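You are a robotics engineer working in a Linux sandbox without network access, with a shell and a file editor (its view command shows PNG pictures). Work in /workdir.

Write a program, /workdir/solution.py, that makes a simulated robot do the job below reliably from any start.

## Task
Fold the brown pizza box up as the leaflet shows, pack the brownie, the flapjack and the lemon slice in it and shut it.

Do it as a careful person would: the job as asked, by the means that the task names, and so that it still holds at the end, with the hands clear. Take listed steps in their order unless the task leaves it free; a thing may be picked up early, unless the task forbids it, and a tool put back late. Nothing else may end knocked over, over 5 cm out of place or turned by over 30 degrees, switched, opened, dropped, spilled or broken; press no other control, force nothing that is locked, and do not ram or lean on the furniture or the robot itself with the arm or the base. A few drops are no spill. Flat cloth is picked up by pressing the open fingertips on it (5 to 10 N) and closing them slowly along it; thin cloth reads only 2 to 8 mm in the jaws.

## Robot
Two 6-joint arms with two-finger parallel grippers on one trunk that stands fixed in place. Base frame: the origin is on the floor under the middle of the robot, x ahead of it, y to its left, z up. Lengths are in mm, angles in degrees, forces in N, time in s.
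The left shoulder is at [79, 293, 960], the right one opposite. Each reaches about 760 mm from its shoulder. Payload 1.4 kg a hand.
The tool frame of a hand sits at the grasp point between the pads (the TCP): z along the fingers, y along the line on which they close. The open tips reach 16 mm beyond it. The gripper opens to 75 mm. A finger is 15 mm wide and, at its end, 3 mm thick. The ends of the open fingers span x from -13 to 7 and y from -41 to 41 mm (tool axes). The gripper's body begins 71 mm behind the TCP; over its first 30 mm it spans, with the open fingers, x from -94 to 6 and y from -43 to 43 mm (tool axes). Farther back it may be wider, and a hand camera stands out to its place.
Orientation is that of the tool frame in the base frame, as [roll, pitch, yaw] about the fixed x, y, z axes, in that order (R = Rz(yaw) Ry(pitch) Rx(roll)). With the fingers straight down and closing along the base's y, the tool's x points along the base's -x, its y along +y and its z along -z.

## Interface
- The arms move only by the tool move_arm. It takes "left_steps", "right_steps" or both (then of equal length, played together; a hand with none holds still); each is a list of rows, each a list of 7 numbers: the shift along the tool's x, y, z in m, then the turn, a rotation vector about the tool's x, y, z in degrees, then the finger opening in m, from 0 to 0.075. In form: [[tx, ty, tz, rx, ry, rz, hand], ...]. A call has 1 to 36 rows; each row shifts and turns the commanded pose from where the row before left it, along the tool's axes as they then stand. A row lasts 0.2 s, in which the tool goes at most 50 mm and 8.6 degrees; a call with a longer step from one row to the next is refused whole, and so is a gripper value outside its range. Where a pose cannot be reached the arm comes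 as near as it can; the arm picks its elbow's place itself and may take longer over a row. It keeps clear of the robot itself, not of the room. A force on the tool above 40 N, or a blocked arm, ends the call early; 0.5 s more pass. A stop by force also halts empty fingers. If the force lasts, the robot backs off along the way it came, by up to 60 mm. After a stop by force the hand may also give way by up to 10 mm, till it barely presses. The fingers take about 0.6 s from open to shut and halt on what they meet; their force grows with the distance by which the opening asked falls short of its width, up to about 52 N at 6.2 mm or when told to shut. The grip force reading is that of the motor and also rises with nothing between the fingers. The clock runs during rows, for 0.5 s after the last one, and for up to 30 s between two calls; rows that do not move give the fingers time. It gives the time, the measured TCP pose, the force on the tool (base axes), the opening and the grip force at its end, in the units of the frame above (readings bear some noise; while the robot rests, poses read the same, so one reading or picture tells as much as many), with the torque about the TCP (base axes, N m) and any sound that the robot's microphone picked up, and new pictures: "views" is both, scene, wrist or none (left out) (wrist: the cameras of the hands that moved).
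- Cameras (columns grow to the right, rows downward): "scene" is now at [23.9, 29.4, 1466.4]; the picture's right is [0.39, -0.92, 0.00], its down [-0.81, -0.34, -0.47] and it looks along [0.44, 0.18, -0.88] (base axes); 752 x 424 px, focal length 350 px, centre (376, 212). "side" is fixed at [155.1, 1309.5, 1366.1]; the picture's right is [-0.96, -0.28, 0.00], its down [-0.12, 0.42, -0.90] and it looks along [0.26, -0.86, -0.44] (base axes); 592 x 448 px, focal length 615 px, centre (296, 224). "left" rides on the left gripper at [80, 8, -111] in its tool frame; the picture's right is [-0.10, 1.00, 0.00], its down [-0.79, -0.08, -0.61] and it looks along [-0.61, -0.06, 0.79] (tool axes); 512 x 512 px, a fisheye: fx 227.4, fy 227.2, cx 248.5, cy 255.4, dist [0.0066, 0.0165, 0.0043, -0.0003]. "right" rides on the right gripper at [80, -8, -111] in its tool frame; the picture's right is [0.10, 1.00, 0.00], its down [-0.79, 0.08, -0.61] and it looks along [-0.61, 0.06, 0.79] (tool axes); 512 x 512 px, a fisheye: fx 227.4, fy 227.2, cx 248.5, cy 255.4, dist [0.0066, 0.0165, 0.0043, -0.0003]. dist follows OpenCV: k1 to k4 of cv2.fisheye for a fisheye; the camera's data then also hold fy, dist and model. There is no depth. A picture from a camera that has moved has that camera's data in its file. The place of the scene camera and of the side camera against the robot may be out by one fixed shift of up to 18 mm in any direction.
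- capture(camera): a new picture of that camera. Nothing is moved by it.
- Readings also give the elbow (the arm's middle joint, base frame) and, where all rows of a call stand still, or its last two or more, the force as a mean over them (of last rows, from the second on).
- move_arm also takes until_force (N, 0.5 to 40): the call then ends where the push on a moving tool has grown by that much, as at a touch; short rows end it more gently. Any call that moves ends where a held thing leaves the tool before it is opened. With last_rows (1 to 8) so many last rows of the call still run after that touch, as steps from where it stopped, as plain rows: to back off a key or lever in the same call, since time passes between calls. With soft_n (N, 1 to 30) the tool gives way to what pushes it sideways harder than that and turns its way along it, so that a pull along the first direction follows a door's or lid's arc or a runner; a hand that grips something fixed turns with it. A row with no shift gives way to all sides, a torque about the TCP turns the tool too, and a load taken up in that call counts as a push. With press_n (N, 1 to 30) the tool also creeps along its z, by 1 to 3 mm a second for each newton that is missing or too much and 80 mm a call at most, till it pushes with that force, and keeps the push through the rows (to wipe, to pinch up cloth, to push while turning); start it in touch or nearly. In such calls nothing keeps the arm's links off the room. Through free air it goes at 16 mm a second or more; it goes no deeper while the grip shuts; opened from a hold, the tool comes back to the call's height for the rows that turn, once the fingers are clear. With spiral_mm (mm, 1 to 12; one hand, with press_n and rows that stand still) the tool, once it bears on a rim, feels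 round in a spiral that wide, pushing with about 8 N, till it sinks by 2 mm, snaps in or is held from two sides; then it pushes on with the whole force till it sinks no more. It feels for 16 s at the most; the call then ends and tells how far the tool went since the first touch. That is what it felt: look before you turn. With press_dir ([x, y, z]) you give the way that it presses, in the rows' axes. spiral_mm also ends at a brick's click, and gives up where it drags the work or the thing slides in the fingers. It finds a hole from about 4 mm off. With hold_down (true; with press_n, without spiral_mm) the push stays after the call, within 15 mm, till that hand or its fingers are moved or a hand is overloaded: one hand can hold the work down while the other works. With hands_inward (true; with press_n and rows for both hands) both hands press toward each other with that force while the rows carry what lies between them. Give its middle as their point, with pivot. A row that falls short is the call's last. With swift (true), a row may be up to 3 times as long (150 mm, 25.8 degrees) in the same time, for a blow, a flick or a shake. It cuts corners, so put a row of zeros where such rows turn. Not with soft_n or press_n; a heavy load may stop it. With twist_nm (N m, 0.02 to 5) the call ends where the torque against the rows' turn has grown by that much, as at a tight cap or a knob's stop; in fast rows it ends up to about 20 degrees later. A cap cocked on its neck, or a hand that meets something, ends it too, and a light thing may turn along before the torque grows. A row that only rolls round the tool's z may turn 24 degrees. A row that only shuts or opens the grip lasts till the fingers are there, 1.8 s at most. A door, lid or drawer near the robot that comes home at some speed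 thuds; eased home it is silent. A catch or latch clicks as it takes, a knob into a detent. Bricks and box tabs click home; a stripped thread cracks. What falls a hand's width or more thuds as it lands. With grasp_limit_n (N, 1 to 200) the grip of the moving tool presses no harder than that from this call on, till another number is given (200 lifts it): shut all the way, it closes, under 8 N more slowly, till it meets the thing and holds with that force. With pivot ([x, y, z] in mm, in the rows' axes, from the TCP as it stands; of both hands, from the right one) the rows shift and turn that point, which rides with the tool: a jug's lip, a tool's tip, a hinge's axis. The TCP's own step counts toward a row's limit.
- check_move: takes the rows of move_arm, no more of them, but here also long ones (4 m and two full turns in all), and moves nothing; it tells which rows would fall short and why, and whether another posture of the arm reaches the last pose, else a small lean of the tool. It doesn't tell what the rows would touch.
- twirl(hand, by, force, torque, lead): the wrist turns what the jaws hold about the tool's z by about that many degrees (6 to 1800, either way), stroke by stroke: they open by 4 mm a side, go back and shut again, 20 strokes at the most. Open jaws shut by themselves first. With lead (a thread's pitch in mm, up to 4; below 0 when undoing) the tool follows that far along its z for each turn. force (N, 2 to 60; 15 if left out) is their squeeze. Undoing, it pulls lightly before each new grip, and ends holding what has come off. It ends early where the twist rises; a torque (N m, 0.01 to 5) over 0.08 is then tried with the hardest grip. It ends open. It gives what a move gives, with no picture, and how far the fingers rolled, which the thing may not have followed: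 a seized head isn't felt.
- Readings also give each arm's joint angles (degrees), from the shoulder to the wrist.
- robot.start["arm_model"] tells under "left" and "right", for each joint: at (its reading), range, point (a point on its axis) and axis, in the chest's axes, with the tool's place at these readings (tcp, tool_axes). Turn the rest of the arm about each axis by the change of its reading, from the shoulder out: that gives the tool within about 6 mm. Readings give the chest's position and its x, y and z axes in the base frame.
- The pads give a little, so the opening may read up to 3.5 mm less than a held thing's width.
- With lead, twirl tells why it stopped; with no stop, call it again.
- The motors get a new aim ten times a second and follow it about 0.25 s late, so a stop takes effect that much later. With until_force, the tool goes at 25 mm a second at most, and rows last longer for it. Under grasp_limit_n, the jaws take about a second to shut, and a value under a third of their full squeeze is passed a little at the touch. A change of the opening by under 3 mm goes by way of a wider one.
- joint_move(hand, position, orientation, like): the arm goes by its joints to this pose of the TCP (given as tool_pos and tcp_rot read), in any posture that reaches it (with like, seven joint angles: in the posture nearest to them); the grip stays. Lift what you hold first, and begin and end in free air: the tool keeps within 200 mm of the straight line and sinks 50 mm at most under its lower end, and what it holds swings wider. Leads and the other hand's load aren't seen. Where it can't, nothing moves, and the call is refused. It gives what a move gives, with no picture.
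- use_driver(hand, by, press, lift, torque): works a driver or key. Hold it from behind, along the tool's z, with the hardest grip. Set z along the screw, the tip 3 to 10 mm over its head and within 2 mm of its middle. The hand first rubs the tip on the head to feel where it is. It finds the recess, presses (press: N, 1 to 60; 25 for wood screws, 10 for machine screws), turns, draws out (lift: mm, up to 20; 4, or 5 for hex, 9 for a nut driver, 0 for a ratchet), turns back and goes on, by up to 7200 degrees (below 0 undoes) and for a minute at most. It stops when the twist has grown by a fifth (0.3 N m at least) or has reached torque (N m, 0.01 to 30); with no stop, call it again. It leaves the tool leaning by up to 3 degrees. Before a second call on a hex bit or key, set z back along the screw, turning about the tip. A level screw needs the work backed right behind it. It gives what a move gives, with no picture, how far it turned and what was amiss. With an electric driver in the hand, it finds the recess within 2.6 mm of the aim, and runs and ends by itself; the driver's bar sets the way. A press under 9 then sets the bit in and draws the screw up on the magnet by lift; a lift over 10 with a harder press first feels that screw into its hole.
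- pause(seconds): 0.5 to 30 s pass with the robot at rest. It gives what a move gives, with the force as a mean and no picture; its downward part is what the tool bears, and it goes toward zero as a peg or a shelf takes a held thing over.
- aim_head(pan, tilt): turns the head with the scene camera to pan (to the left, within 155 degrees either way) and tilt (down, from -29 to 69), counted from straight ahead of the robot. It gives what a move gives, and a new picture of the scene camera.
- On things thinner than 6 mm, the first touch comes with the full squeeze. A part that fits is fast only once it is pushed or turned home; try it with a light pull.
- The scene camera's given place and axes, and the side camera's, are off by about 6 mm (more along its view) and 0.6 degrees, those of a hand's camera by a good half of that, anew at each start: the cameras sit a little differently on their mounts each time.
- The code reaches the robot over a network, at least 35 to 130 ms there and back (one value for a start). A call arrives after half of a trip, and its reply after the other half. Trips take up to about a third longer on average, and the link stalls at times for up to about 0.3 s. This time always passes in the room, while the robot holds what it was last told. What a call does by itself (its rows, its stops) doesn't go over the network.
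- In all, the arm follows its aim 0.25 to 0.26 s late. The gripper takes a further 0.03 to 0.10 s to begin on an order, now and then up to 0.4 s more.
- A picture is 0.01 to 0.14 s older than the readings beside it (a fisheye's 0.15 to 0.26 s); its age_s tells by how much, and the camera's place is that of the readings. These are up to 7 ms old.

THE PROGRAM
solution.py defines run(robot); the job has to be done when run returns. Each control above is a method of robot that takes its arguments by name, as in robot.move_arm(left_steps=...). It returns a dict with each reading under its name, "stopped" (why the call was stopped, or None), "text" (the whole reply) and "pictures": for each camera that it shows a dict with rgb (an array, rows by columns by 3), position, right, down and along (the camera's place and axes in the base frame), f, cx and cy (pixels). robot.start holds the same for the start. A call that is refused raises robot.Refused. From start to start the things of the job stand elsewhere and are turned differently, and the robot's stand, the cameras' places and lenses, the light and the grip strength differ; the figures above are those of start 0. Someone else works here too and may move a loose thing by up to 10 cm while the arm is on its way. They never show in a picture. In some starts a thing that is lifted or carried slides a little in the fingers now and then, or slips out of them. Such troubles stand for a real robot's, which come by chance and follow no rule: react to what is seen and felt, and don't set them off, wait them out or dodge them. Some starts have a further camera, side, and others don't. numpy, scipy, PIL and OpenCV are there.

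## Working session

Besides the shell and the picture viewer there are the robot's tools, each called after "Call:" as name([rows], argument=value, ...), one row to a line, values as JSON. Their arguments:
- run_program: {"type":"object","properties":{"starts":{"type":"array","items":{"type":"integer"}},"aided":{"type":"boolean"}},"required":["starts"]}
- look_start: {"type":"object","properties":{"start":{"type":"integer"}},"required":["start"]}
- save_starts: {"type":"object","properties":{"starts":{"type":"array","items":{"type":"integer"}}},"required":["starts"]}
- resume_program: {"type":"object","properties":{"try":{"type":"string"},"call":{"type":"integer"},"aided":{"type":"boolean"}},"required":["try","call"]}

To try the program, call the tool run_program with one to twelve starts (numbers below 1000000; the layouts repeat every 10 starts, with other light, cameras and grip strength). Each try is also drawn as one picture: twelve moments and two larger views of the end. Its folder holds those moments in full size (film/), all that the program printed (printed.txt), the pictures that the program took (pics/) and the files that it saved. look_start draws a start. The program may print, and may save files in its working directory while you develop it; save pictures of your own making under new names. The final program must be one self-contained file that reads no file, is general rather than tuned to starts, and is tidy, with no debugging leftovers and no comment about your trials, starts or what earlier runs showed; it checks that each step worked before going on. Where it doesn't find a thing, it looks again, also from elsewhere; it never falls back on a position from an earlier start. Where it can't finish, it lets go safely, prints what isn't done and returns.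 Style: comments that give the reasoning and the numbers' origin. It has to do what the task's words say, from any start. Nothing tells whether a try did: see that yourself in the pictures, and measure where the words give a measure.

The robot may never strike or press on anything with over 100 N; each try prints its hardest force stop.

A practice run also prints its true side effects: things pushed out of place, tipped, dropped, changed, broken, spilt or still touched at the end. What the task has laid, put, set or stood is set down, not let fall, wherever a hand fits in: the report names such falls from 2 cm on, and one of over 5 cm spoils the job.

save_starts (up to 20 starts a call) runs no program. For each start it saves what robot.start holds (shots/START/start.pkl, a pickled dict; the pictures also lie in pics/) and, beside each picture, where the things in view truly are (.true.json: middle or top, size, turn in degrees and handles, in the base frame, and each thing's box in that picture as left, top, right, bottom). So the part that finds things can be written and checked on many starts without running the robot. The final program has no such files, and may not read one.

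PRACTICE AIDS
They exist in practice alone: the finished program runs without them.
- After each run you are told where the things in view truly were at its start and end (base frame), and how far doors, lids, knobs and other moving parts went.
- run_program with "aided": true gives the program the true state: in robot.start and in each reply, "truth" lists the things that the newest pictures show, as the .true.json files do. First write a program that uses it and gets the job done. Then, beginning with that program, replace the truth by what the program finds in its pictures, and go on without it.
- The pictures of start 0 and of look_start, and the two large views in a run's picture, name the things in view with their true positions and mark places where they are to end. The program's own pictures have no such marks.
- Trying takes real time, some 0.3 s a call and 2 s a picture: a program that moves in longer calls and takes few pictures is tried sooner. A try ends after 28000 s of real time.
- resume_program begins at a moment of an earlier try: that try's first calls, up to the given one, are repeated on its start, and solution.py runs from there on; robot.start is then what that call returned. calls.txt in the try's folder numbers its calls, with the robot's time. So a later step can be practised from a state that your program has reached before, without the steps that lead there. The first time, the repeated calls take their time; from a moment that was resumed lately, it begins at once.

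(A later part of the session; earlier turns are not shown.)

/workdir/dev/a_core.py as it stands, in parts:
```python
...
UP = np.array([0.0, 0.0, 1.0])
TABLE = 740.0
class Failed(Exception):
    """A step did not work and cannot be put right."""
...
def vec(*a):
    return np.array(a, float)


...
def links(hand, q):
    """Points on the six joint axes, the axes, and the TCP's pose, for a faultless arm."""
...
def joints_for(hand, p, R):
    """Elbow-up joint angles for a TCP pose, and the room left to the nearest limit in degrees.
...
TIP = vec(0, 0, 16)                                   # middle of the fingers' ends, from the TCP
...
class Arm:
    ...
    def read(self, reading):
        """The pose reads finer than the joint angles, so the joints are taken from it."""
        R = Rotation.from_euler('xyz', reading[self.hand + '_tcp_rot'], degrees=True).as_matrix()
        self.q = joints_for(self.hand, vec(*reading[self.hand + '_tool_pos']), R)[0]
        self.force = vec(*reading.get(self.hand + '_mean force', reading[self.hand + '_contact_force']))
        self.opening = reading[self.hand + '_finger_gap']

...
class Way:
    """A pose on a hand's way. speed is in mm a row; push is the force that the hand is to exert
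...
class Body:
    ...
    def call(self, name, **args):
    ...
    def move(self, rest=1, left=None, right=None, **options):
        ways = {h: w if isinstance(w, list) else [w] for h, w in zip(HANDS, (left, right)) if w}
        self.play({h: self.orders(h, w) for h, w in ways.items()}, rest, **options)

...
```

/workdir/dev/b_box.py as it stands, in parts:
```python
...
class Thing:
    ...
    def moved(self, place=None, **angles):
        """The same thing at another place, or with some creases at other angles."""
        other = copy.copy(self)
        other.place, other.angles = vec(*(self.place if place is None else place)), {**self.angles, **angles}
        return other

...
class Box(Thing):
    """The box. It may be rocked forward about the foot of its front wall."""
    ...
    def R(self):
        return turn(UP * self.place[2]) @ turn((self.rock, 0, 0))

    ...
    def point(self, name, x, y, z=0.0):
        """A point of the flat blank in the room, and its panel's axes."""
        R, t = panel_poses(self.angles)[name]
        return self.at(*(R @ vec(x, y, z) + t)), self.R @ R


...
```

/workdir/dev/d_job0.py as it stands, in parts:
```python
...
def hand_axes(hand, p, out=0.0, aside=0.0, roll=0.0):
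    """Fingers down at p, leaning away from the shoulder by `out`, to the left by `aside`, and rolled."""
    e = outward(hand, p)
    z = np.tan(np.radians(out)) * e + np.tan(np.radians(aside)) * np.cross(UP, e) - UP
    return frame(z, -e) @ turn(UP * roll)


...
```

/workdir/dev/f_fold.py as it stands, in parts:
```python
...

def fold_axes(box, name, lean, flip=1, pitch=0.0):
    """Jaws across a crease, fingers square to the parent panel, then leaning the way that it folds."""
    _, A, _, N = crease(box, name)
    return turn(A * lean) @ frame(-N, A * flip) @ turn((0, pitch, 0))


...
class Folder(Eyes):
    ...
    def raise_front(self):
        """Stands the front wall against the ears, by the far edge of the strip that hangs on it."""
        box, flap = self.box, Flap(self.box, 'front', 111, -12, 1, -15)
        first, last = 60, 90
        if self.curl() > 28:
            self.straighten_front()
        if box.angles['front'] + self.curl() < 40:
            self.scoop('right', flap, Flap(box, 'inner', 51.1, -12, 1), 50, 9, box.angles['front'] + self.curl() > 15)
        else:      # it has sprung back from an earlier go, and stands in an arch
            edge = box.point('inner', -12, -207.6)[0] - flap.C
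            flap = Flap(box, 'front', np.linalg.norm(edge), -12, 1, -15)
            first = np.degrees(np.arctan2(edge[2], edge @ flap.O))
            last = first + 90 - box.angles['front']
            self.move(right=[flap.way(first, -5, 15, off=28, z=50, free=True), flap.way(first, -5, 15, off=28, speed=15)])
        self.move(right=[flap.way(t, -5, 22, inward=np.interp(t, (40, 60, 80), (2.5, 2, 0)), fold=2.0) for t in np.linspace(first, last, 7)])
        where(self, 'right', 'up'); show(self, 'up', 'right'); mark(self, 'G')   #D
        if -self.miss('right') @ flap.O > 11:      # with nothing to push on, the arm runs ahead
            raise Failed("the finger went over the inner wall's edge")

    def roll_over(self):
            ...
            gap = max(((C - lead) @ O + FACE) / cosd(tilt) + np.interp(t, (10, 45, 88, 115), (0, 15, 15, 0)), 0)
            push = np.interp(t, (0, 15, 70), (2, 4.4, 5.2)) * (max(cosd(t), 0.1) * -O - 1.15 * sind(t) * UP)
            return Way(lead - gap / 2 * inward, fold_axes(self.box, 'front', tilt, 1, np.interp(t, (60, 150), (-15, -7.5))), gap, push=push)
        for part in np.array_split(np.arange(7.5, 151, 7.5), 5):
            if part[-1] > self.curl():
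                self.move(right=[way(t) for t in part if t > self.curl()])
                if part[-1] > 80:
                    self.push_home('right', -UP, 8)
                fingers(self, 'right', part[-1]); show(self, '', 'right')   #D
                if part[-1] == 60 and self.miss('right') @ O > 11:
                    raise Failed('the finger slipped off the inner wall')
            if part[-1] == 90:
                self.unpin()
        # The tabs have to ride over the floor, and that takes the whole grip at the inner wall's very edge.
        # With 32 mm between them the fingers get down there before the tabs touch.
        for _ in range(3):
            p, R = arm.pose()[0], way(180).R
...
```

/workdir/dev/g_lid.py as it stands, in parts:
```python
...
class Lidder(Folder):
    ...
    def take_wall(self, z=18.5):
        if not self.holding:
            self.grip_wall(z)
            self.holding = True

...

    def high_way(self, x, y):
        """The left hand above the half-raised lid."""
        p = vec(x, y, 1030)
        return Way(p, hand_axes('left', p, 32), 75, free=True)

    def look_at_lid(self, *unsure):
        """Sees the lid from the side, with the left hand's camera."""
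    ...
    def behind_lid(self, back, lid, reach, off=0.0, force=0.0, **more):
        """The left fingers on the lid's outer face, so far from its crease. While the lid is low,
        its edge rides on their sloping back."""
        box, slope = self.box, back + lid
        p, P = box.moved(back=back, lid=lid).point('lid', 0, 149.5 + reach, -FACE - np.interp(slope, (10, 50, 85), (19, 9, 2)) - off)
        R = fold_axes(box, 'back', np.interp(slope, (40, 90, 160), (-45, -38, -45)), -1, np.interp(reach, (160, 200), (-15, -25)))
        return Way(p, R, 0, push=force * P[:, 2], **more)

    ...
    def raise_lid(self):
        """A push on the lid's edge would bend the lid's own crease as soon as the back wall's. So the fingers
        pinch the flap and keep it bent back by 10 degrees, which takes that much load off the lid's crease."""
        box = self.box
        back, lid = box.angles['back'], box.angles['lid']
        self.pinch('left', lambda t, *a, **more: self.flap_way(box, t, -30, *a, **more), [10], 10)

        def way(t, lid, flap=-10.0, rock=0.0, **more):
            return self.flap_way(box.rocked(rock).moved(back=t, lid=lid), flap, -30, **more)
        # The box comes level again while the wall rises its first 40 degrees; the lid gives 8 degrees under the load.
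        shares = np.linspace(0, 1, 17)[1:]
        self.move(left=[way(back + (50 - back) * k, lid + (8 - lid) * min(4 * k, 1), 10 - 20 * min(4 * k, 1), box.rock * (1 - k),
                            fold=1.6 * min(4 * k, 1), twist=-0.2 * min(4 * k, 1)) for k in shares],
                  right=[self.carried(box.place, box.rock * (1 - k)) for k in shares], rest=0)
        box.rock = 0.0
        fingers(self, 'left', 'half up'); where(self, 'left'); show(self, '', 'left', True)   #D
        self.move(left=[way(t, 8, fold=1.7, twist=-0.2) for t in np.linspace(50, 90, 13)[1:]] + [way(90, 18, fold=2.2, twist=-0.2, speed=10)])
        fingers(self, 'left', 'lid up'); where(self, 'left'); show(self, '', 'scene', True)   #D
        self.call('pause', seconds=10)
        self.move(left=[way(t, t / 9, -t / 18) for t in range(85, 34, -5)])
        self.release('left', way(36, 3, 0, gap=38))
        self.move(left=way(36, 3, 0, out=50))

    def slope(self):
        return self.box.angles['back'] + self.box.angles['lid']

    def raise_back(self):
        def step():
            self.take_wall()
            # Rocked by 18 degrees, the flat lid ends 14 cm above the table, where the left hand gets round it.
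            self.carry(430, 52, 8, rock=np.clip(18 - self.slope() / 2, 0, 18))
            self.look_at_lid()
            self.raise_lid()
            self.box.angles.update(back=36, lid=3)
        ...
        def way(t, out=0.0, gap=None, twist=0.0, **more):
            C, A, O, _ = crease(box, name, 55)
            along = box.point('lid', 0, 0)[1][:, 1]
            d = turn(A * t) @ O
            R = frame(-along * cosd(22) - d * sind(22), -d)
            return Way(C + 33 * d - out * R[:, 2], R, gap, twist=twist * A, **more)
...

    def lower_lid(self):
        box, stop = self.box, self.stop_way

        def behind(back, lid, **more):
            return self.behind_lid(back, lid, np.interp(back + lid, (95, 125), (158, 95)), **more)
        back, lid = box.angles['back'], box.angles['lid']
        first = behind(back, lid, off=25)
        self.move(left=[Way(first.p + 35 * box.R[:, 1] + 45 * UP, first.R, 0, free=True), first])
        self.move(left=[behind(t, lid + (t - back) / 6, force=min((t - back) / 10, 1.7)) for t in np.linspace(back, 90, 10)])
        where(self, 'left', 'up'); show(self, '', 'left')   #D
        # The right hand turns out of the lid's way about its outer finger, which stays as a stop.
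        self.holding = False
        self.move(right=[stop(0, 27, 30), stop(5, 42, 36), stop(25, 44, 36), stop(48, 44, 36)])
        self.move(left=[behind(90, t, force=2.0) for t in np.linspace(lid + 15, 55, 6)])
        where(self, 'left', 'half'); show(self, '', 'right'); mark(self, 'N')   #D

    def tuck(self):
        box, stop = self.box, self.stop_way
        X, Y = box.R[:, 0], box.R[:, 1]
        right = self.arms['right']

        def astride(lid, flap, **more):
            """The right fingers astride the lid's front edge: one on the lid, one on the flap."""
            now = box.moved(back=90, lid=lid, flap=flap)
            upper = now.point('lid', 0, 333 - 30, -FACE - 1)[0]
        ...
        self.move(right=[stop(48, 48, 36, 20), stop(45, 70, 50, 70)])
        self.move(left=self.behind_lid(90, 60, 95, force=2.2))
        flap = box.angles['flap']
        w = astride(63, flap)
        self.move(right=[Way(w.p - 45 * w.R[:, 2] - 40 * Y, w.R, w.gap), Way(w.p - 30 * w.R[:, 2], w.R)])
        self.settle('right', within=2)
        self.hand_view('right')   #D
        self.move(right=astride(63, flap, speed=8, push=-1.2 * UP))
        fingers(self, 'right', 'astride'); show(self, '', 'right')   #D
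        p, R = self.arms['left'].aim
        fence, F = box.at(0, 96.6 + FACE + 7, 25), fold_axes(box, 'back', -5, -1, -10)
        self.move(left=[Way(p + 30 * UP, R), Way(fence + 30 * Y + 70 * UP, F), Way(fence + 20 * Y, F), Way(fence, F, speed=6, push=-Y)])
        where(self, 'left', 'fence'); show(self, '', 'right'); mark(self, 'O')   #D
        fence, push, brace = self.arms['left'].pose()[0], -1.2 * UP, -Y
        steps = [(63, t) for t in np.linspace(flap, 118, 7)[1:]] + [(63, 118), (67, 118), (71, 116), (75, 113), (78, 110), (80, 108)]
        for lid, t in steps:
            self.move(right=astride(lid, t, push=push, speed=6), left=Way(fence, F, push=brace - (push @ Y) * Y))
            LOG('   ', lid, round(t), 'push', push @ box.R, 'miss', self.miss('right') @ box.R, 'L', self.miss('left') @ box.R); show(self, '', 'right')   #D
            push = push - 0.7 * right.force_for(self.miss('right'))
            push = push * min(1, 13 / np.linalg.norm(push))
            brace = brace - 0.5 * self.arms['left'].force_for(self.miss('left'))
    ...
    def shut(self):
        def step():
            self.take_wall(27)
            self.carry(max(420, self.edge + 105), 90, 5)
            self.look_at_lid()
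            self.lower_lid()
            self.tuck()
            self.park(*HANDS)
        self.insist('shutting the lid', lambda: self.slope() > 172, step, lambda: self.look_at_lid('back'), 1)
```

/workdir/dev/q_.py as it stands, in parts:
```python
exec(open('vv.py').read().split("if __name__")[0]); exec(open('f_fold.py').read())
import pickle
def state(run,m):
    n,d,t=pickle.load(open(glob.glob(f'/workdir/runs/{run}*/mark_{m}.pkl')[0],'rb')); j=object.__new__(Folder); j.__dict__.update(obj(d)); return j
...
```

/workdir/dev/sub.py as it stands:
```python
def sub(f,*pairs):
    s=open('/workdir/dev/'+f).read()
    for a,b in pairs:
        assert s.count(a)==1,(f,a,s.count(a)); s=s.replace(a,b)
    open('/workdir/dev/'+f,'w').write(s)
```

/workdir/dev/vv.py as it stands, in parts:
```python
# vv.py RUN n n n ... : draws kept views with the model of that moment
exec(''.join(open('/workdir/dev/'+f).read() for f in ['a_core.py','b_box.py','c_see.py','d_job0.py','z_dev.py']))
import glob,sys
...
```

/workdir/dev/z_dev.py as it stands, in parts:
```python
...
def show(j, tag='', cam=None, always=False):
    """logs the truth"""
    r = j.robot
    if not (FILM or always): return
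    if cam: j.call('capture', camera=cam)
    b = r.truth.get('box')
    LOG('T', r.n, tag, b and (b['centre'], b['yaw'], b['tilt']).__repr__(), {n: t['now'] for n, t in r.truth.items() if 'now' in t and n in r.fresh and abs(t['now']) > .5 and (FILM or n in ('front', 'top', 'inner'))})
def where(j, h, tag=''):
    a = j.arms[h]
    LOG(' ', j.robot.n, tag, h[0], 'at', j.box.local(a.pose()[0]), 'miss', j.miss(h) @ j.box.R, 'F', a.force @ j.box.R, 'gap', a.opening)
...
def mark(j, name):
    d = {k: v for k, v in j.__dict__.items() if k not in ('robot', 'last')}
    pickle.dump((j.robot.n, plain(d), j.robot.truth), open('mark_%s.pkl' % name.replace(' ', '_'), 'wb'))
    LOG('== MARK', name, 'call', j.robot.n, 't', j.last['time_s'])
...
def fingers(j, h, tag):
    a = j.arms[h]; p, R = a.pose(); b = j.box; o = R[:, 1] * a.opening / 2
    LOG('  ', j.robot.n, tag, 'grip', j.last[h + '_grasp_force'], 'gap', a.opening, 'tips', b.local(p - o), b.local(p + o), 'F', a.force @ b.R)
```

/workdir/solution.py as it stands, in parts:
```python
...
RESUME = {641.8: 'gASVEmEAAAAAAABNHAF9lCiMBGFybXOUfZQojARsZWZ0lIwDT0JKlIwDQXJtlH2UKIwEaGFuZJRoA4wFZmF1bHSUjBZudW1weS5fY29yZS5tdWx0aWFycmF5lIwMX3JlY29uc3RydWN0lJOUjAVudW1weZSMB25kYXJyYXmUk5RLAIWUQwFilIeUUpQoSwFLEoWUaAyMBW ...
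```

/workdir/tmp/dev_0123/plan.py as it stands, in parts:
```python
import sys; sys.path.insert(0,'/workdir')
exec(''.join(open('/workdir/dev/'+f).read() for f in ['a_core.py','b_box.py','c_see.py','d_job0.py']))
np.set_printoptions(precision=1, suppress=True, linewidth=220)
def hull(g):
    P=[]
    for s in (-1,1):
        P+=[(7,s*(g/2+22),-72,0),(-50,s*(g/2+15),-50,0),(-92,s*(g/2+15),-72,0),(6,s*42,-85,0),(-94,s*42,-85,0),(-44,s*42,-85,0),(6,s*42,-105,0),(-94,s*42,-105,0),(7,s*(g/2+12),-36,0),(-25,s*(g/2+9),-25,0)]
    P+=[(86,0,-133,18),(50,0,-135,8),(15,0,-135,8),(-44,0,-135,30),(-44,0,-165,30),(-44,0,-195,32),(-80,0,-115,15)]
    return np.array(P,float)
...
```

View /workdir/runs/076_start45/film.png

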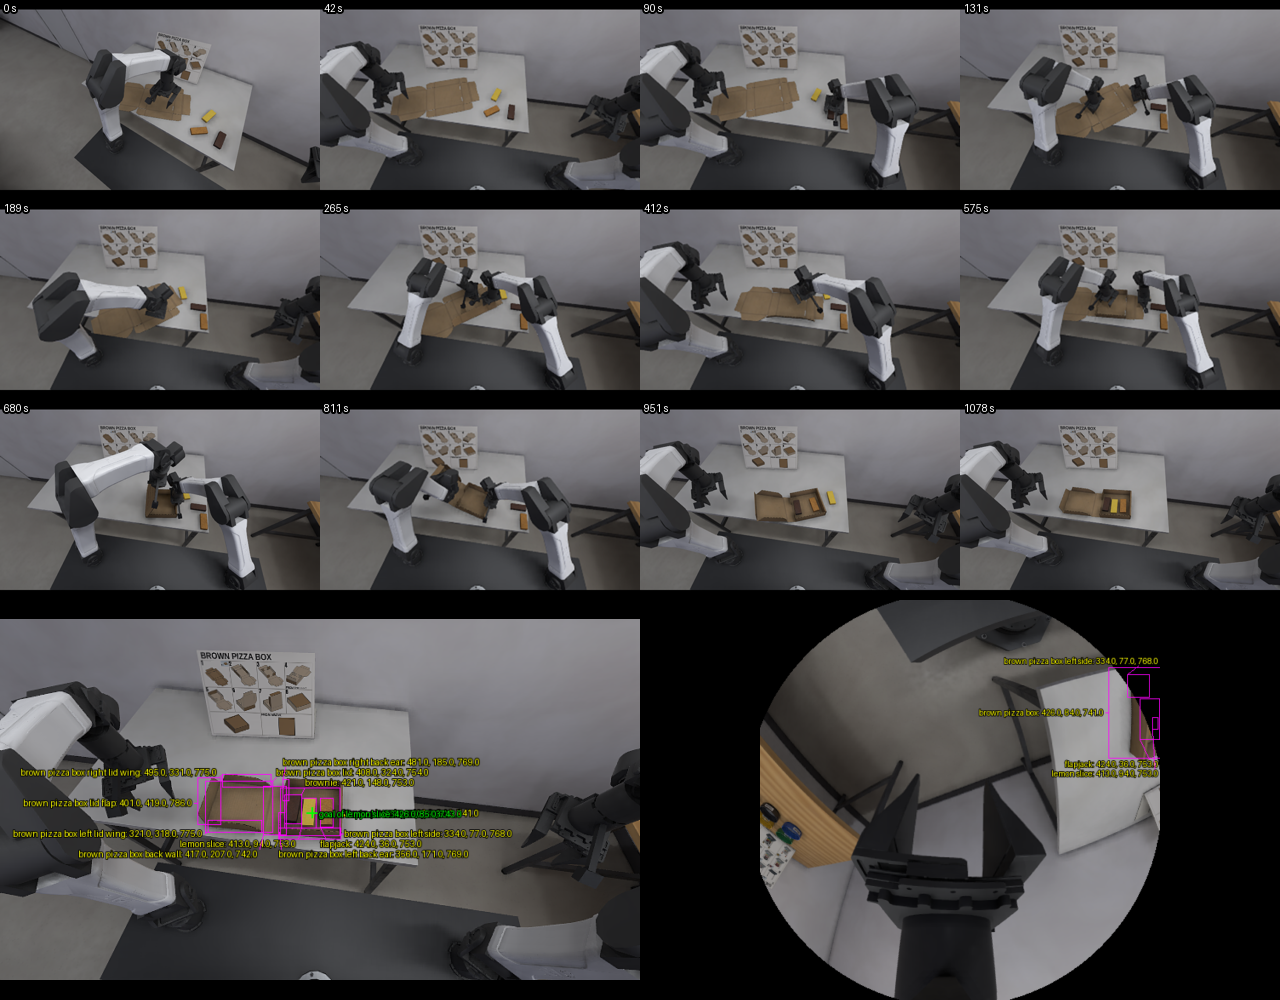

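```bash
cd /workdir/dev; python3 - <<'E'
from sub import sub
s=open('g_lid.py').read()
a=s.index("    def lower_lid(self):"); b=s.index("    def tuck(")
s=s[:a]+'''    def lower_lid(self):
        """The left fingers get behind the lid and push it up and over, to 35 degrees short of shut."""
        box, stop, Y = self.box, self.stop_way, self.box.R[:, 1]

        def behind(state, **more):
            return self.behind_lid(*state, np.interp(sum(state), (95, 125), (158, 95)), **more)
        start = vec(box.angles['back'], box.angles['lid'])
        # The lid's crease gives a sixth of what the wall's does. Beyond a slope of 112 degrees the flap would meet the right hand.
        half = start + vec(1, 1 / 6) * min(90 - start[0], (112 - start.sum()) * 6 / 7)
        first = behind(start, off=25)
        self.move(left=[Way(vec(*(first.p + 60 * Y)[:2], TABLE + 215), first.R, 0, free=True), Way(first.p + 50 * Y + 35 * UP, first.R), first])
        self.move(left=[behind(state, force=min((state[0] - start[0]) / 10, 1.7)) for state in np.linspace(start, half, 10)])
        where(self, 'left', 'up'); show(self, '', 'right', True)   #D
        # The right hand turns out of the lid's way about its outer finger, which stays as a stop.
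        self.holding = False
        self.move(right=[stop(0, 27, 30), stop(5, 42, 36), stop(25, 44, 36), stop(48, 44, 36)])
        self.move(left=[behind(state, force=2.0) for state in np.linspace(half, (90, 55), 7)[1:]])
        where(self, 'left', 'half'); show(self, '', 'right', True); mark(self, 'N')   #D

'''+s[b:]
open('g_lid.py','w').write(s)
sub('g_lid.py',("""        def step():
            self.take_wall(27)
""","""        def step():
            if self.slope() > 100:
                raise Failed('the lid is stuck half shut')
            self.take_wall(27)
"""),("lambda: self.look_at_lid('back'), 1)","lambda: self.look_at_lid('back', 'flap'), 3)"),
("self.call('pause', seconds=10)\n        self.move(left=[way(t, t / 9","self.call('pause', seconds=15)\n        self.move(left=[way(t, t / 9"),
("fingers(self, 'right', 'astride'); show(self, '', 'right')","fingers(self, 'right', 'astride'); show(self, '', 'scene', True)"),
("where(self, 'left', 'fence'); show(self, '', 'right')","where(self, 'left', 'fence'); show(self, '', 'scene', True)"))
sub('z_dev.py',("n in ('front', 'top', 'inner'))","n in (('front', 'top', 'inner') if j.stage < 6 else ('back', 'lid', 'flap')))"))
E
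sed -i "s/self.look_at_lid('back', 'flap'), 3)/self.look_at_lid('back'), 3)/" g_lid.py; cd ..; ./mkall; cd dev; ./dry 0 1 2>&1 | tail -12; cd ..; ./mkall -r 076_start45 K9 -r 075_start44 front_ear
```

```text
!! shut the lid shutting the lid did not work
Not done: shut the lid
1  b>391,42 f>418,-24 l~537,-210 l>402,15
right attempt:990 get_ready:912 6 L0 [397. 103. 891.] [ 54.  52.  46.  65. 110.  48.]
phantom right attempt:990 get_ready:912 -40 L0 [397. 103. 891.] [ 54.  52.  46.  65. 110.  48.]
apart attempt:990 push_ear:1214 32 L1 row 20
apart attempt:990 push_ear:1217 39 L1 row 0
left bend:1532 pinch:1258 8 L1 [476. 385. 993.] [-26.  36.  57.  80.  48. -27.]
left fold_wing:1552 bend:1538 9 L1 [ 248.   99. 1030.] [47.  0. 88. 79. 90.  2.]
left attempt:990 look_at_lid:1471 12 L1 [ 269.  122. 1030.] [40. -3. 91. 76. 90.  2.]
left attempt:990 lower_lid:1588 -1 L1 [407. 435. 955.] [-39.  40.  64.  89.  45. -33.]
left withdraw:982 draw_back:976 5 L1 [383. 407. 969.] [-33.  27.  76.  83.  57. -25.]
resume 076_start45 call 460
resume 075_start44 call 283
```

```bash
cd /workdir/dev; python3 - <<'E'
from sub import sub
sub('g_lid.py',("""        self.move(left=[Way(vec(*(first.p + 60 * Y)[:2], TABLE + 215), first.R, 0, free=True), Way(first.p + 50 * Y + 35 * UP, first.R), first])
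""","""        self.move(left=[self.high_way(*(first.p + 50 * Y)[:2], 0), Way(first.p + 45 * Y + 35 * UP, first.R, free=True), first])
"""),("def high_way(self, x, y):","def high_way(self, x, y, gap=75):"),("hand_axes('left', p, 32), 75, free","hand_axes('left', p, 32), gap, free"))
E
cat > o20.py <<'E'
exec(''.join(open('/workdir/dev/'+f).read() for f in ['a_core.py','b_box.py','c_see.py','d_job0.py','f_fold.py','g_lid.py']))
src=open('plan.py').read(); exec(src[src.index('def hull'):src.index('def fold_axes')])
j=object.__new__(Lidder)
for back,lid in ((15,8),(21,11),(32,12),(38,14),(36,36),(40,45)):
    box=j.box=Box(420,90,5).moved(back=back,lid=lid,flap=68,**{'wing+':89,'wing-':89}); Y=box.R[:,1]
    first=j.behind_lid(back,lid,158,off=25)
    W=[j.high_way(330,290),j.high_way(*(first.p+50*Y)[:2],0),Way(first.p+45*Y+35*UP,first.R),first]
    Q=[joints_for('left',w.p-w.R@TIP,w.R) for w in W]
    pts=np.concatenate([box.point(n,x,y)[0][None] for n,ys in (('lid',np.linspace(150,333,30)),('flap',np.linspace(333,379,8))) for y in ys for x in np.linspace(-85,85,18)])
    o=[]
    for a,b in zip(Q,Q[1:]):
        m=99
        for t in np.linspace(0,1,15):
            _,_,p,R=links('left',a[0]+(b[0]-a[0])*t); H=hull(0); C=p+R@TIP+H[:,:3]@R.T
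            m=min(m,(np.linalg.norm(C[:,None]-pts,axis=2)-H[:,3:]).min())
        o.append(round(m))
    print(back,lid,'room',[round(q[1]) for q in Q],'clear',o)
E
python3 o20.py; cd ..; ./mkall; cd dev; ./dry 0 2>&1 | tail -12
```

```text
15 8 room [29, 33, 24, 40] clear [99, 52, 18]
21 11 room [29, 33, 21, 37] clear [99, 62, 21]
32 12 room [29, 33, 18, 34] clear [99, 70, 25]
38 14 room [29, 33, 18, 34] clear [99, 74, 28]
36 36 room [29, 33, 20, 36] clear [90, 83, 34]
40 45 room [29, 33, 24, 39] clear [99, 89, 38]
The box is folded, packed and shut.
0  f>330,-272 b>391,42 f>418,-24 l~530,-200 l>402,15
right attempt:990 get_ready:912 6 L0 [397. 103. 891.] [ 54.  52.  46.  65. 110.  48.]
phantom right attempt:990 get_ready:912 -40 L0 [397. 103. 891.] [ 54.  52.  46.  65. 110.  48.]
apart attempt:990 push_ear:1214 32 L0 row 20
apart attempt:990 push_ear:1217 39 L0 row 0
left bend:1532 pinch:1258 8 L0 [476. 385. 993.] [-26.  36.  57.  80.  48. -27.]
left fold_wing:1552 bend:1538 9 L0 [ 248.   99. 1030.] [47.  0. 88. 79. 90.  2.]
left attempt:990 look_at_lid:1471 12 L0 [ 269.  122. 1030.] [40. -3. 91. 76. 90.  2.]
```

```bash
cd /workdir/dev; python3 - <<'E'
from sub import sub
s=open('z_dev.py').read()
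s+='''
BOXES = [[458,228],[496,136],[497,46],[457,71],[388.55,132.87],[479,292],[492,44],[444,280],[457,251],[522,115]]
INDUCE = {1: 'up', 2: 60, 3: 90, 7: 150, 8: 'half'}
_did = []
def induce(j, tag):
    for t in j.robot.start.get('truth') or ():
        if t['name'] == 'brown pizza box' and RESUME is None:
            L = int(np.argmin(np.linalg.norm(np.array(BOXES) - t['centre'][:2], axis=1)))
            if INDUCE.get(L) == tag and not _did:
                _did.append(1); raise Failed('INDUCED %s' % tag)
'''
open('z_dev.py','w').write(s)
sub('f_fold.py',("mark(self, 'G')   #D","mark(self, 'G'); induce(self, 'up')   #D"),("fingers(self, 'right', part[-1]); show(self, '', 'right')","fingers(self, 'right', part[-1]); show(self, '', 'right'); induce(self, part[-1])"))
sub('g_lid.py',("mark(self, 'N')","mark(self, 'N'); induce(self, 'half')"))
E
sed -i "s/'fingers','show')/'fingers','show','induce')/" dry; cd ..; ./mkall
```

```text
(no output)
```

Call:
run_program(starts=[40,44,45,49,55,56,51,52,53,57,58,50], aided=true)

```text
start 40: the program ran to its end; ended at 1248 s after 567 calls; force stops 1, the hardest at 40 N; side effects: none; picture: runs/077_start40/film.png
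truly, at the start (base frame, mm): brown pizza box middle [458.0, 228.0, 741.0], turned -4.0 degrees; brownie middle [405.0, -169.0, 750.0], turned -7.0 degrees; brown pizza box inside top [458.0, 230.0, 743.0], turned -4.0 degrees; flapjack middle [408.0, -67.0, 750.0], turned -80.0 degrees; lemon slice middle [685.0, -142.0, 750.0], turned 64.0 degrees; brown pizza box left side middle [340.0, 236.0, 741.0], turned to 0.0 degrees (shut 90.0, open 0.0); brown pizza box left front ear middle [332.0, 114.0, 741.0], turned to -0.0 degrees (shut 90.0, open 0.0); brown pizza box front wall middle [450.0, 105.0, 741.0], turned to -0.0 degrees (shut 90.0, open 0.0); brown pizza box wall top middle [448.0, 75.0, 741.0], turned to -0.0 degrees (shut 90.0, open 0.0); brown pizza box left back ear middle [348.0, 358.0, 741.0], turned to 0.0 degrees (shut 90.0, open 0.0); brown pizza box back wall middle [466.0, 351.0, 741.0], turned to -0.0 degrees (shut 90.0, open 0.0); brown pizza box inner wall middle [446.0, 46.0, 741.0], turned to -0.0 degrees (shut 90.0, open 0.0); brown pizza box right side middle [576.0, 220.0, 741.0], turned to 0.0 degrees (shut 90.0, open 0.0); brown pizza box right front ear middle [567.0, 98.0, 741.0], turned to -0.0 degrees (shut 90.0, open 0.0); brown pizza box right back ear middle [584.0, 342.0, 741.0], turned to 0.0 degrees (shut 90.0, open 0.0); brown pizza box left lid wing middle [367.0, 480.0, 741.0], turned to 0.0 degrees (shut 90.0, open 0.0)
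truly, at the end (base frame, mm): brown pizza box middle [422.0, 81.0, 741.0], turned 6.0 degrees; brownie middle [410.0, 145.0, 753.0], turned 4.0 degrees; brown pizza box inside top [422.0, 83.0, 743.0], turned 6.0 degrees; flapjack middle [421.0, 31.0, 753.0], turned -172.0 degrees; lemon slice middle [407.0, 84.0, 753.0], turned 7.0 degrees; brown pizza box left back ear middle [350.0, 168.0, 768.0], turned to 89.6 degrees (shut 90.0, open 0.0); brown pizza box back wall middle [412.0, 178.0, 768.0], turned to 89.0 degrees (shut 90.0, open 0.0); brown pizza box right back ear middle [474.0, 181.0, 768.0], turned to 89.5 degrees (shut 90.0, open 0.0); brown pizza box lid middle [421.0, 87.0, 791.0], turned to 93.0 degrees (shut 90.0, open 0.0); brown pizza box left lid wing middle [335.0, 75.0, 770.0], turned to 89.6 degrees (shut 90.0, open 0.0); brown pizza box left side middle [331.0, 72.0, 768.0], turned to 89.5 degrees (shut 90.0, open 0.0); brown pizza box right lid wing middle [508.0, 94.0, 770.0], turned to 89.5 degrees (shut 90.0, open 0.0); brown pizza box right side middle [513.0, 91.0, 768.0], turned to 89.5 degrees (shut 90.0, open 0.0); brown pizza box wall top middle [432.0, -12.0, 795.0], turned to 83.9 degrees (shut 90.0, open 0.0); brown pizza box left front ear middle [370.0, -18.0, 768.0], turned to 89.6 degrees (shut 90.0, open 0.0); brown pizza box lid flap middle [431.0, -4.0, 766.0], turned to 87.0 degrees (shut 90.0, open 0.0)
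truly, parts that move: brown pizza box left side turns from 90 (shut) to 0 (open) degrees: 0 at the start, 0 to 145.6 on the way, 89.5 at the end; brown pizza box left front ear turns from 90 (shut) to 0 (open) degrees: -0 at the start, -26 to 150.1 on the way, 89.6 at the end; brown pizza box front wall turns from 90 (shut) to 0 (open) degrees: -0 at the start, -0.1 to 90.4 on the way, 89.5 at the end; brown pizza box wall top turns from 90 (shut) to 0 (open) degrees: -0 at the start, -0.6 to 97.2 on the way, 83.9 at the end; brown pizza box left back ear turns from 90 (shut) to 0 (open) degrees: 0 at the start, -25.9 to 149.3 on the way, 89.6 at the end; brown pizza box back wall turns from 90 (shut) to 0 (open) degrees: -0 at the start, -2.4 to 90.5 on the way, 89 at the end; brown pizza box inner wall turns from 90 (shut) to 0 (open) degrees: -0 at the start, -1.3 to 108.8 on the way, 95.2 at the end; brown pizza box right side turns from 90 (shut) to 0 (open) degrees: 0 at the start, 0 to 144.3 on the way, 89.5 at the end
locking the front wall: the front would not come up
locking the front wall: the finger went over the inner wall's edge
locking the front wall: a move was cut short: stopped in row 7 (right hand): the force on the tool passed its limit at 40 N (the readings are from after the stop); the commanded pose is now the measured one
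The box is folded, packed and shut.

start 44: the program ran to its end; ended at 1022 s after 435 calls; force stops 0; side effects: none; picture: runs/077_start44/film.png
truly, at the start (base frame, mm): brown pizza box middle [389.0, 133.0, 741.0], turned -11.0 degrees; brownie middle [327.0, -165.0, 750.0], turned 137.0 degrees; brown pizza box inside top [389.0, 135.0, 743.0], turned -11.0 degrees; flapjack middle [475.0, -177.0, 750.0], turned 128.0 degrees; lemon slice middle [594.0, -144.0, 750.0], turned 126.0 degrees; brown pizza box inner wall middle [353.0, -46.0, 741.0], turned to -0.0 degrees (shut 90.0, open 0.0); brown pizza box wall top middle [359.0, -17.0, 741.0], turned to -0.0 degrees (shut 90.0, open 0.0); brown pizza box left side middle [273.0, 156.0, 741.0], turned to 0.0 degrees (shut 90.0, open 0.0); brown pizza box front wall middle [365.0, 12.0, 741.0], turned to -0.0 degrees (shut 90.0, open 0.0); brown pizza box left front ear middle [249.0, 35.0, 741.0], turned to -0.0 degrees (shut 90.0, open 0.0); brown pizza box right front ear middle [481.0, -10.0, 741.0], turned to -0.0 degrees (shut 90.0, open 0.0); brown pizza box left back ear middle [296.0, 276.0, 741.0], turned to 0.0 degrees (shut 90.0, open 0.0); brown pizza box back wall middle [412.0, 254.0, 741.0], turned to -0.0 degrees (shut 90.0, open 0.0); brown pizza box right side middle [505.0, 110.0, 741.0], turned to 0.0 degrees (shut 90.0, open 0.0); brown pizza box right back ear middle [528.0, 230.0, 741.0], turned to 0.0 degrees (shut 90.0, open 0.0); brown pizza box left lid wing middle [330.0, 394.0, 741.0], turned to 0.0 degrees (shut 90.0, open 0.0)
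truly, at the end (base frame, mm): brown pizza box middle [412.0, 112.0, 741.0], turned 1.0 degrees; brownie middle [327.0, -165.0, 750.0], turned 137.0 degrees; brown pizza box inside top [412.0, 114.0, 743.0], turned 1.0 degrees; flapjack middle [475.0, -177.0, 750.0], turned 128.0 degrees; lemon slice middle [594.0, -144.0, 750.0], turned 126.0 degrees; brown pizza box left lid wing middle [300.0, 355.0, 742.0], turned to 0.2 degrees (shut 90.0, open 0.0); brown pizza box lid flap middle [406.0, 467.0, 742.0], turned to 0.0 degrees (shut 90.0, open 0.0); brown pizza box lid middle [408.0, 353.0, 742.0], turned to -0.0 degrees (shut 90.0, open 0.0); brown pizza box left back ear middle [346.0, 205.0, 771.0], turned to 88.4 degrees (shut 90.0, open 0.0); brown pizza box back wall middle [410.0, 235.0, 742.0], turned to 0.0 degrees (shut 90.0, open 0.0); brown pizza box right lid wing middle [516.0, 359.0, 742.0], turned to 0.1 degrees (shut 90.0, open 0.0); brown pizza box right back ear middle [476.0, 207.0, 771.0], turned to 89.3 degrees (shut 90.0, open 0.0); brown pizza box left side middle [318.0, 110.0, 768.0], turned to 83.8 degrees (shut 90.0, open 0.0); brown pizza box right side middle [507.0, 114.0, 768.0], turned to 84.0 degrees (shut 90.0, open 0.0)
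truly, parts that move: brown pizza box inner wall turns from 90 (shut) to 0 (open) degrees: -0 at the start, -1.3 to 25.3 on the way, 9.4 at the end; brown pizza box wall top turns from 90 (shut) to 0 (open) degrees: -0 at the start, -1.1 to 156.8 on the way, 46.6 at the end; brown pizza box left side turns from 90 (shut) to 0 (open) degrees: 0 at the start, 0 to 143.6 on the way, 83.8 at the end; brown pizza box front wall turns from 90 (shut) to 0 (open) degrees: -0 at the start, -0.1 to 75 on the way, 41.2 at the end; brown pizza box left front ear turns from 90 (shut) to 0 (open) degrees: -0 at the start, -20.6 to 152.7 on the way, 90 at the end; brown pizza box right front ear turns from 90 (shut) to 0 (open) degrees: -0 at the start, -20.9 to 149.6 on the way, 88.3 at the end; brown pizza box left back ear turns from 90 (shut) to 0 (open) degrees: 0 at the start, -20.5 to 150.3 on the way, 88.4 at the end; brown pizza box back wall turns from 90 (shut) to 0 (open) degrees: -0 at the start, -0.5 to 0.5 on the way, 0 at the end
locking the front wall: the front would not come up
locking the front wall: the inner wall did not close on the ears
locking the front wall: the finger went over the inner wall's edge
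locking the front wall: the finger went over the inner wall's edge
locking the front wall: the finger went over the inner wall's edge
locking the front wall: the finger went over the inner wall's edge
roll the front wall over the ears: locking the front wall did not work
Not done: roll the front wall over the ears; raise the back wall and the lid; fold in the lid's wings and flap; pack the cakes; shut the lid

start 45: the program ran to its end; ended at 1333 s after 602 calls; force stops 2, the hardest at 40 N; side effects: none; picture: runs/077_start45/film.png
truly, at the start (base frame, mm): brown pizza box middle [479.0, 292.0, 741.0], turned 21.0 degrees; brownie middle [408.0, -150.0, 750.0], turned -4.0 degrees; brown pizza box inside top [479.0, 294.0, 743.0], turned 21.0 degrees; flapjack middle [396.0, -24.0, 750.0], turned -55.0 degrees; lemon slice middle [528.0, -44.0, 750.0], turned 160.0 degrees; brown pizza box left side middle [369.0, 250.0, 741.0], turned to 0.0 degrees (shut 90.0, open 0.0); brown pizza box left front ear middle [413.0, 136.0, 741.0], turned to -0.0 degrees (shut 90.0, open 0.0); brown pizza box left back ear middle [325.0, 365.0, 741.0], turned to 0.0 degrees (shut 90.0, open 0.0); brown pizza box front wall middle [523.0, 177.0, 741.0], turned to -0.0 degrees (shut 90.0, open 0.0); brown pizza box wall top middle [534.0, 149.0, 741.0], turned to -0.0 degrees (shut 90.0, open 0.0); brown pizza box back wall middle [435.0, 407.0, 741.0], turned to -0.0 degrees (shut 90.0, open 0.0); brown pizza box inner wall middle [544.0, 122.0, 741.0], turned to -0.0 degrees (shut 90.0, open 0.0); brown pizza box left lid wing middle [291.0, 482.0, 741.0], turned to 0.0 degrees (shut 90.0, open 0.0); brown pizza box right side middle [590.0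, 334.0, 741.0], turned to 0.0 degrees (shut 90.0, open 0.0); brown pizza box right front ear middle [633.0, 220.0, 741.0], turned to -0.0 degrees (shut 90.0, open 0.0); brown pizza box lid middle [393.0, 518.0, 741.0], turned to 0.0 degrees (shut 90.0, open 0.0)
truly, at the end (base frame, mm): brown pizza box middle [424.0, 81.0, 741.0], turned 4.0 degrees; brownie middle [411.0, 139.0, 753.0], turned 1.0 degrees; brown pizza box inside top [424.0, 83.0, 743.0], turned 4.0 degrees; flapjack middle [420.0, 32.0, 753.0], turned -177.0 degrees; lemon slice middle [406.0, 77.0, 753.0], turned -175.0 degrees; brown pizza box left back ear middle [355.0, 170.0, 768.0], turned to 89.6 degrees (shut 90.0, open 0.0); brown pizza box back wall middle [417.0, 178.0, 768.0], turned to 89.3 degrees (shut 90.0, open 0.0); brown pizza box right back ear middle [479.0, 179.0, 768.0], turned to 89.6 degrees (shut 90.0, open 0.0); brown pizza box lid middle [423.0, 87.0, 791.0], turned to 92.8 degrees (shut 90.0, open 0.0); brown pizza box left lid wing middle [336.0, 78.0, 770.0], turned to 88.7 degrees (shut 90.0, open 0.0); brown pizza box left side middle [332.0, 74.0, 768.0], turned to 89.5 degrees (shut 90.0, open 0.0); brown pizza box right lid wing middle [511.0, 91.0, 770.0], turned to 89.6 degrees (shut 90.0, open 0.0); brown pizza box right side middle [515.0, 88.0, 768.0], turned to 89.5 degrees (shut 90.0, open 0.0); brown pizza box wall top middle [431.0, -12.0, 795.0], turned to 79.6 degrees (shut 90.0, open 0.0); brown pizza box left front ear middle [369.0, -17.0, 768.0], turned to 89.6 degrees (shut 90.0, open 0.0); brown pizza box lid flap middle [430.0, -4.0, 766.0], turned to 87.3 degrees (shut 90.0, open 0.0)
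truly, parts that move: brown pizza box left side turns from 90 (shut) to 0 (open) degrees: 0 at the start, 0 to 146.6 on the way, 89.5 at the end; brown pizza box left front ear turns from 90 (shut) to 0 (open) degrees: -0 at the start, -27.9 to 148.9 on the way, 89.6 at the end; brown pizza box left back ear turns from 90 (shut) to 0 (open) degrees: 0 at the start, -27.9 to 144 on the way, 89.6 at the end; brown pizza box front wall turns from 90 (shut) to 0 (open) degrees: -0 at the start, -0.1 to 90.4 on the way, 89.6 at the end; brown pizza box wall top turns from 90 (shut) to 0 (open) degrees: -0 at the start, -0.4 to 96.9 on the way, 79.6 at the end; brown pizza box back wall turns from 90 (shut) to 0 (open) degrees: -0 at the start, -0.4 to 90.5 on the way, 89.3 at the end; brown pizza box inner wall turns from 90 (shut) to 0 (open) degrees: -0 at the start, -1.2 to 110.6 on the way, 99.5 at the end; brown pizza box left lid wing turns from 90 (shut) to 0 (open) degrees: 0 at the start, -0.8 to 151.6 on the way, 88.7 at the end
locking the front wall: the front would not come up
locking the front wall: a move was cut short: stopped in row 18 (right hand): the force on the tool passed its limit at 40 N (the readings are from after the stop); the commanded pose is now the measured one
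locking the front wall: a move was cut short: stopped in row 9 (right hand): the force on the tool passed its limit at 40 N (the readings are from after the stop); the commanded pose is now the measured one
locking the front wall: the inner wall did not close on the ears
The box is folded, packed and shut.

start 49: the program ran to its end; ended at 1044 s after 494 calls; force stops 0; side effects: none; picture: runs/077_start49/film.png
truly, at the start (base frame, mm): brown pizza box middle [522.0, 115.0, 741.0], turned 9.0 degrees; brownie middle [409.0, -139.0, 750.0], turned -82.0 degrees; brown pizza box inside top [521.0, 116.0, 743.0], turned 9.0 degrees; flapjack middle [564.0, -153.0, 750.0], turned -129.0 degrees; lemon slice middle [704.0, -135.0, 750.0], turned -87.0 degrees; brown pizza box left side middle [405.0, 96.0, 741.0], turned to 0.0 degrees (shut 90.0, open 0.0); brown pizza box left back ear middle [386.0, 217.0, 741.0], turned to 0.0 degrees (shut 90.0, open 0.0); brown pizza box left front ear middle [425.0, -25.0, 741.0], turned to -0.0 degrees (shut 90.0, open 0.0); brown pizza box left lid wing middle [376.0, 339.0, 741.0], turned to 0.0 degrees (shut 90.0, open 0.0); brown pizza box back wall middle [502.0, 236.0, 741.0], turned to -0.0 degrees (shut 90.0, open 0.0); brown pizza box front wall middle [542.0, -7.0, 741.0], turned to -0.0 degrees (shut 90.0, open 0.0); brown pizza box wall top middle [546.0, -36.0, 741.0], turned to -0.0 degrees (shut 90.0, open 0.0); brown pizza box lid middle [483.0, 353.0, 741.0], turned to 0.0 degrees (shut 90.0, open 0.0); brown pizza box inner wall middle [551.0, -65.0, 741.0], turned to -0.0 degrees (shut 90.0, open 0.0)
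truly, at the end (base frame, mm): brown pizza box middle [430.0, 84.0, 741.0], turned 5.0 degrees; brownie middle [422.0, 145.0, 753.0], turned 173.0 degrees; brown pizza box inside top [430.0, 86.0, 743.0], turned 5.0 degrees; flapjack middle [427.0, 34.0, 753.0], turned -173.0 degrees; lemon slice middle [415.0, 90.0, 753.0], turned -174.0 degrees; brown pizza box left back ear middle [360.0, 173.0, 768.0], turned to 89.6 degrees (shut 90.0, open 0.0); brown pizza box back wall middle [422.0, 181.0, 768.0], turned to 89.6 degrees (shut 90.0, open 0.0); brown pizza box right back ear middle [485.0, 183.0, 768.0], turned to 89.6 degrees (shut 90.0, open 0.0); brown pizza box lid middle [430.0, 90.0, 791.0], turned to 92.4 degrees (shut 90.0, open 0.0); brown pizza box left lid wing middle [343.0, 80.0, 770.0], turned to 89.0 degrees (shut 90.0, open 0.0); brown pizza box left side middle [339.0, 77.0, 768.0], turned to 89.5 degrees (shut 90.0, open 0.0); brown pizza box right lid wing middle [517.0, 94.0, 770.0], turned to 89.0 degrees (shut 90.0, open 0.0); brown pizza box right side middle [522.0, 92.0, 768.0], turned to 89.5 degrees (shut 90.0, open 0.0); brown pizza box wall top middle [438.0, -9.0, 795.0], turned to 83.1 degrees (shut 90.0, open 0.0); brown pizza box left front ear middle [375.0, -14.0, 768.0], turned to 89.6 degrees (shut 90.0, open 0.0); brown pizza box lid flap middle [437.0, -1.0, 766.0], turned to 87.7 degrees (shut 90.0, open 0.0)
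truly, parts that move: brown pizza box left side turns from 90 (shut) to 0 (open) degrees: 0 at the start, 0 to 143.9 on the way, 89.5 at the end; brown pizza box left back ear turns from 90 (shut) to 0 (open) degrees: 0 at the start, -21.2 to 158.8 on the way, 89.6 at the end; brown pizza box left front ear turns from 90 (shut) to 0 (open) degrees: -0 at the start, -21.2 to 154.1 on the way, 89.6 at the end; brown pizza box left lid wing turns from 90 (shut) to 0 (open) degrees: 0 at the start, -1 to 152.2 on the way, 89 at the end; brown pizza box back wall turns from 90 (shut) to 0 (open) degrees: -0 at the start, -2.5 to 90.5 on the way, 89.6 at the end; brown pizza box front wall turns from 90 (shut) to 0 (open) degrees: -0 at the start, -0.1 to 90.4 on the way, 89.5 at the end; brown pizza box wall top turns from 90 (shut) to 0 (open) degrees: -0 at the start, -0.4 to 97.5 on the way, 83.1 at the end; brown pizza box lid turns from 90 (shut) to 0 (open) degrees: 0 at the start, -1.2 to 92.4 on the way, 92.4 at the end
The box is folded, packed and shut.

start 55: the program ran to its end; ended at 1215 s after 546 calls; force stops 0; side effects: none; picture: runs/077_start55/film.png
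truly, at the start (base frame, mm): brown pizza box middle [479.0, 292.0, 741.0], turned 21.0 degrees; brownie middle [408.0, -150.0, 750.0], turned -4.0 degrees; brown pizza box inside top [479.0, 294.0, 743.0], turned 21.0 degrees; flapjack middle [396.0, -24.0, 750.0], turned -55.0 degrees; lemon slice middle [528.0, -44.0, 750.0], turned 160.0 degrees; brown pizza box left side middle [369.0, 250.0, 741.0], turned to 0.0 degrees (shut 90.0, open 0.0); brown pizza box left back ear middle [325.0, 365.0, 741.0], turned to 0.0 degrees (shut 90.0, open 0.0); brown pizza box left front ear middle [413.0, 136.0, 741.0], turned to -0.0 degrees (shut 90.0, open 0.0); brown pizza box back wall middle [435.0, 407.0, 741.0], turned to -0.0 degrees (shut 90.0, open 0.0); brown pizza box front wall middle [523.0, 177.0, 741.0], turned to -0.0 degrees (shut 90.0, open 0.0); brown pizza box left lid wing middle [291.0, 482.0, 741.0], turned to 0.0 degrees (shut 90.0, open 0.0); brown pizza box wall top middle [534.0, 149.0, 741.0], turned to -0.0 degrees (shut 90.0, open 0.0); brown pizza box inner wall middle [544.0, 122.0, 741.0], turned to -0.0 degrees (shut 90.0, open 0.0); brown pizza box lid middle [393.0, 518.0, 741.0], turned to 0.0 degrees (shut 90.0, open 0.0); brown pizza box right side middle [590.0, 334.0, 741.0], turned to 0.0 degrees (shut 90.0, open 0.0); brown pizza box right back ear middle [546.0, 449.0, 741.0], turned to 0.0 degrees (shut 90.0, open 0.0)
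truly, at the end (base frame, mm): brown pizza box middle [421.0, 84.0, 741.0], turned 5.0 degrees; brownie middle [412.0, 146.0, 753.0], turned 2.0 degrees; brown pizza box inside top [421.0, 86.0, 743.0], turned 5.0 degrees; flapjack middle [418.0, 34.0, 753.0], turned -173.0 degrees; lemon slice middle [404.0, 90.0, 753.0], turned -174.0 degrees; brown pizza box left back ear middle [351.0, 172.0, 768.0], turned to 89.6 degrees (shut 90.0, open 0.0); brown pizza box back wall middle [413.0, 180.0, 768.0], turned to 89.7 degrees (shut 90.0, open 0.0); brown pizza box right back ear middle [476.0, 182.0, 768.0], turned to 89.6 degrees (shut 90.0, open 0.0); brown pizza box lid middle [421.0, 89.0, 791.0], turned to 92.4 degrees (shut 90.0, open 0.0); brown pizza box left lid wing middle [334.0, 79.0, 770.0], turned to 89.5 degrees (shut 90.0, open 0.0); brown pizza box left side middle [330.0, 76.0, 768.0], turned to 89.5 degrees (shut 90.0, open 0.0); brown pizza box right lid wing middle [508.0, 94.0, 770.0], turned to 89.4 degrees (shut 90.0, open 0.0); brown pizza box right side middle [513.0, 92.0, 768.0], turned to 89.5 degrees (shut 90.0, open 0.0); brown pizza box wall top middle [429.0, -9.0, 795.0], turned to 80.7 degrees (shut 90.0, open 0.0); brown pizza box left front ear middle [367.0, -14.0, 768.0], turned to 89.6 degrees (shut 90.0, open 0.0); brown pizza box lid flap middle [429.0, -2.0, 766.0], turned to 87.8 degrees (shut 90.0, open 0.0)
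truly, parts that move: brown pizza box left side turns from 90 (shut) to 0 (open) degrees: 0 at the start, 0 to 144.4 on the way, 89.5 at the end; brown pizza box left back ear turns from 90 (shut) to 0 (open) degrees: 0 at the start, -22.5 to 154.5 on the way, 89.6 at the end; brown pizza box left front ear turns from 90 (shut) to 0 (open) degrees: -0 at the start, -22.5 to 148.5 on the way, 89.6 at the end; brown pizza box back wall turns from 90 (shut) to 0 (open) degrees: -0 at the start, -1.4 to 90.5 on the way, 89.7 at the end; brown pizza box front wall turns from 90 (shut) to 0 (open) degrees: -0 at the start, -0.1 to 90.4 on the way, 89.5 at the end; brown pizza box left lid wing turns from 90 (shut) to 0 (open) degrees: 0 at the start, 0 to 151.3 on the way, 89.5 at the end; brown pizza box wall top turns from 90 (shut) to 0 (open) degrees: -0 at the start, -0.6 to 97.6 on the way, 80.7 at the end; brown pizza box inner wall turns from 90 (shut) to 0 (open) degrees: -0 at the start, -1.3 to 110.3 on the way, 98.4 at the end
locking the front wall: the finger went over the inner wall's edge
The box is folded, packed and shut.

start 56: the program ran to its end; ended at 1275 s after 626 calls; force stops 0; side effects: flapjack was dropped, not set down; flapjack was let fall 7 cm into its place; picture: runs/077_start56/film.png
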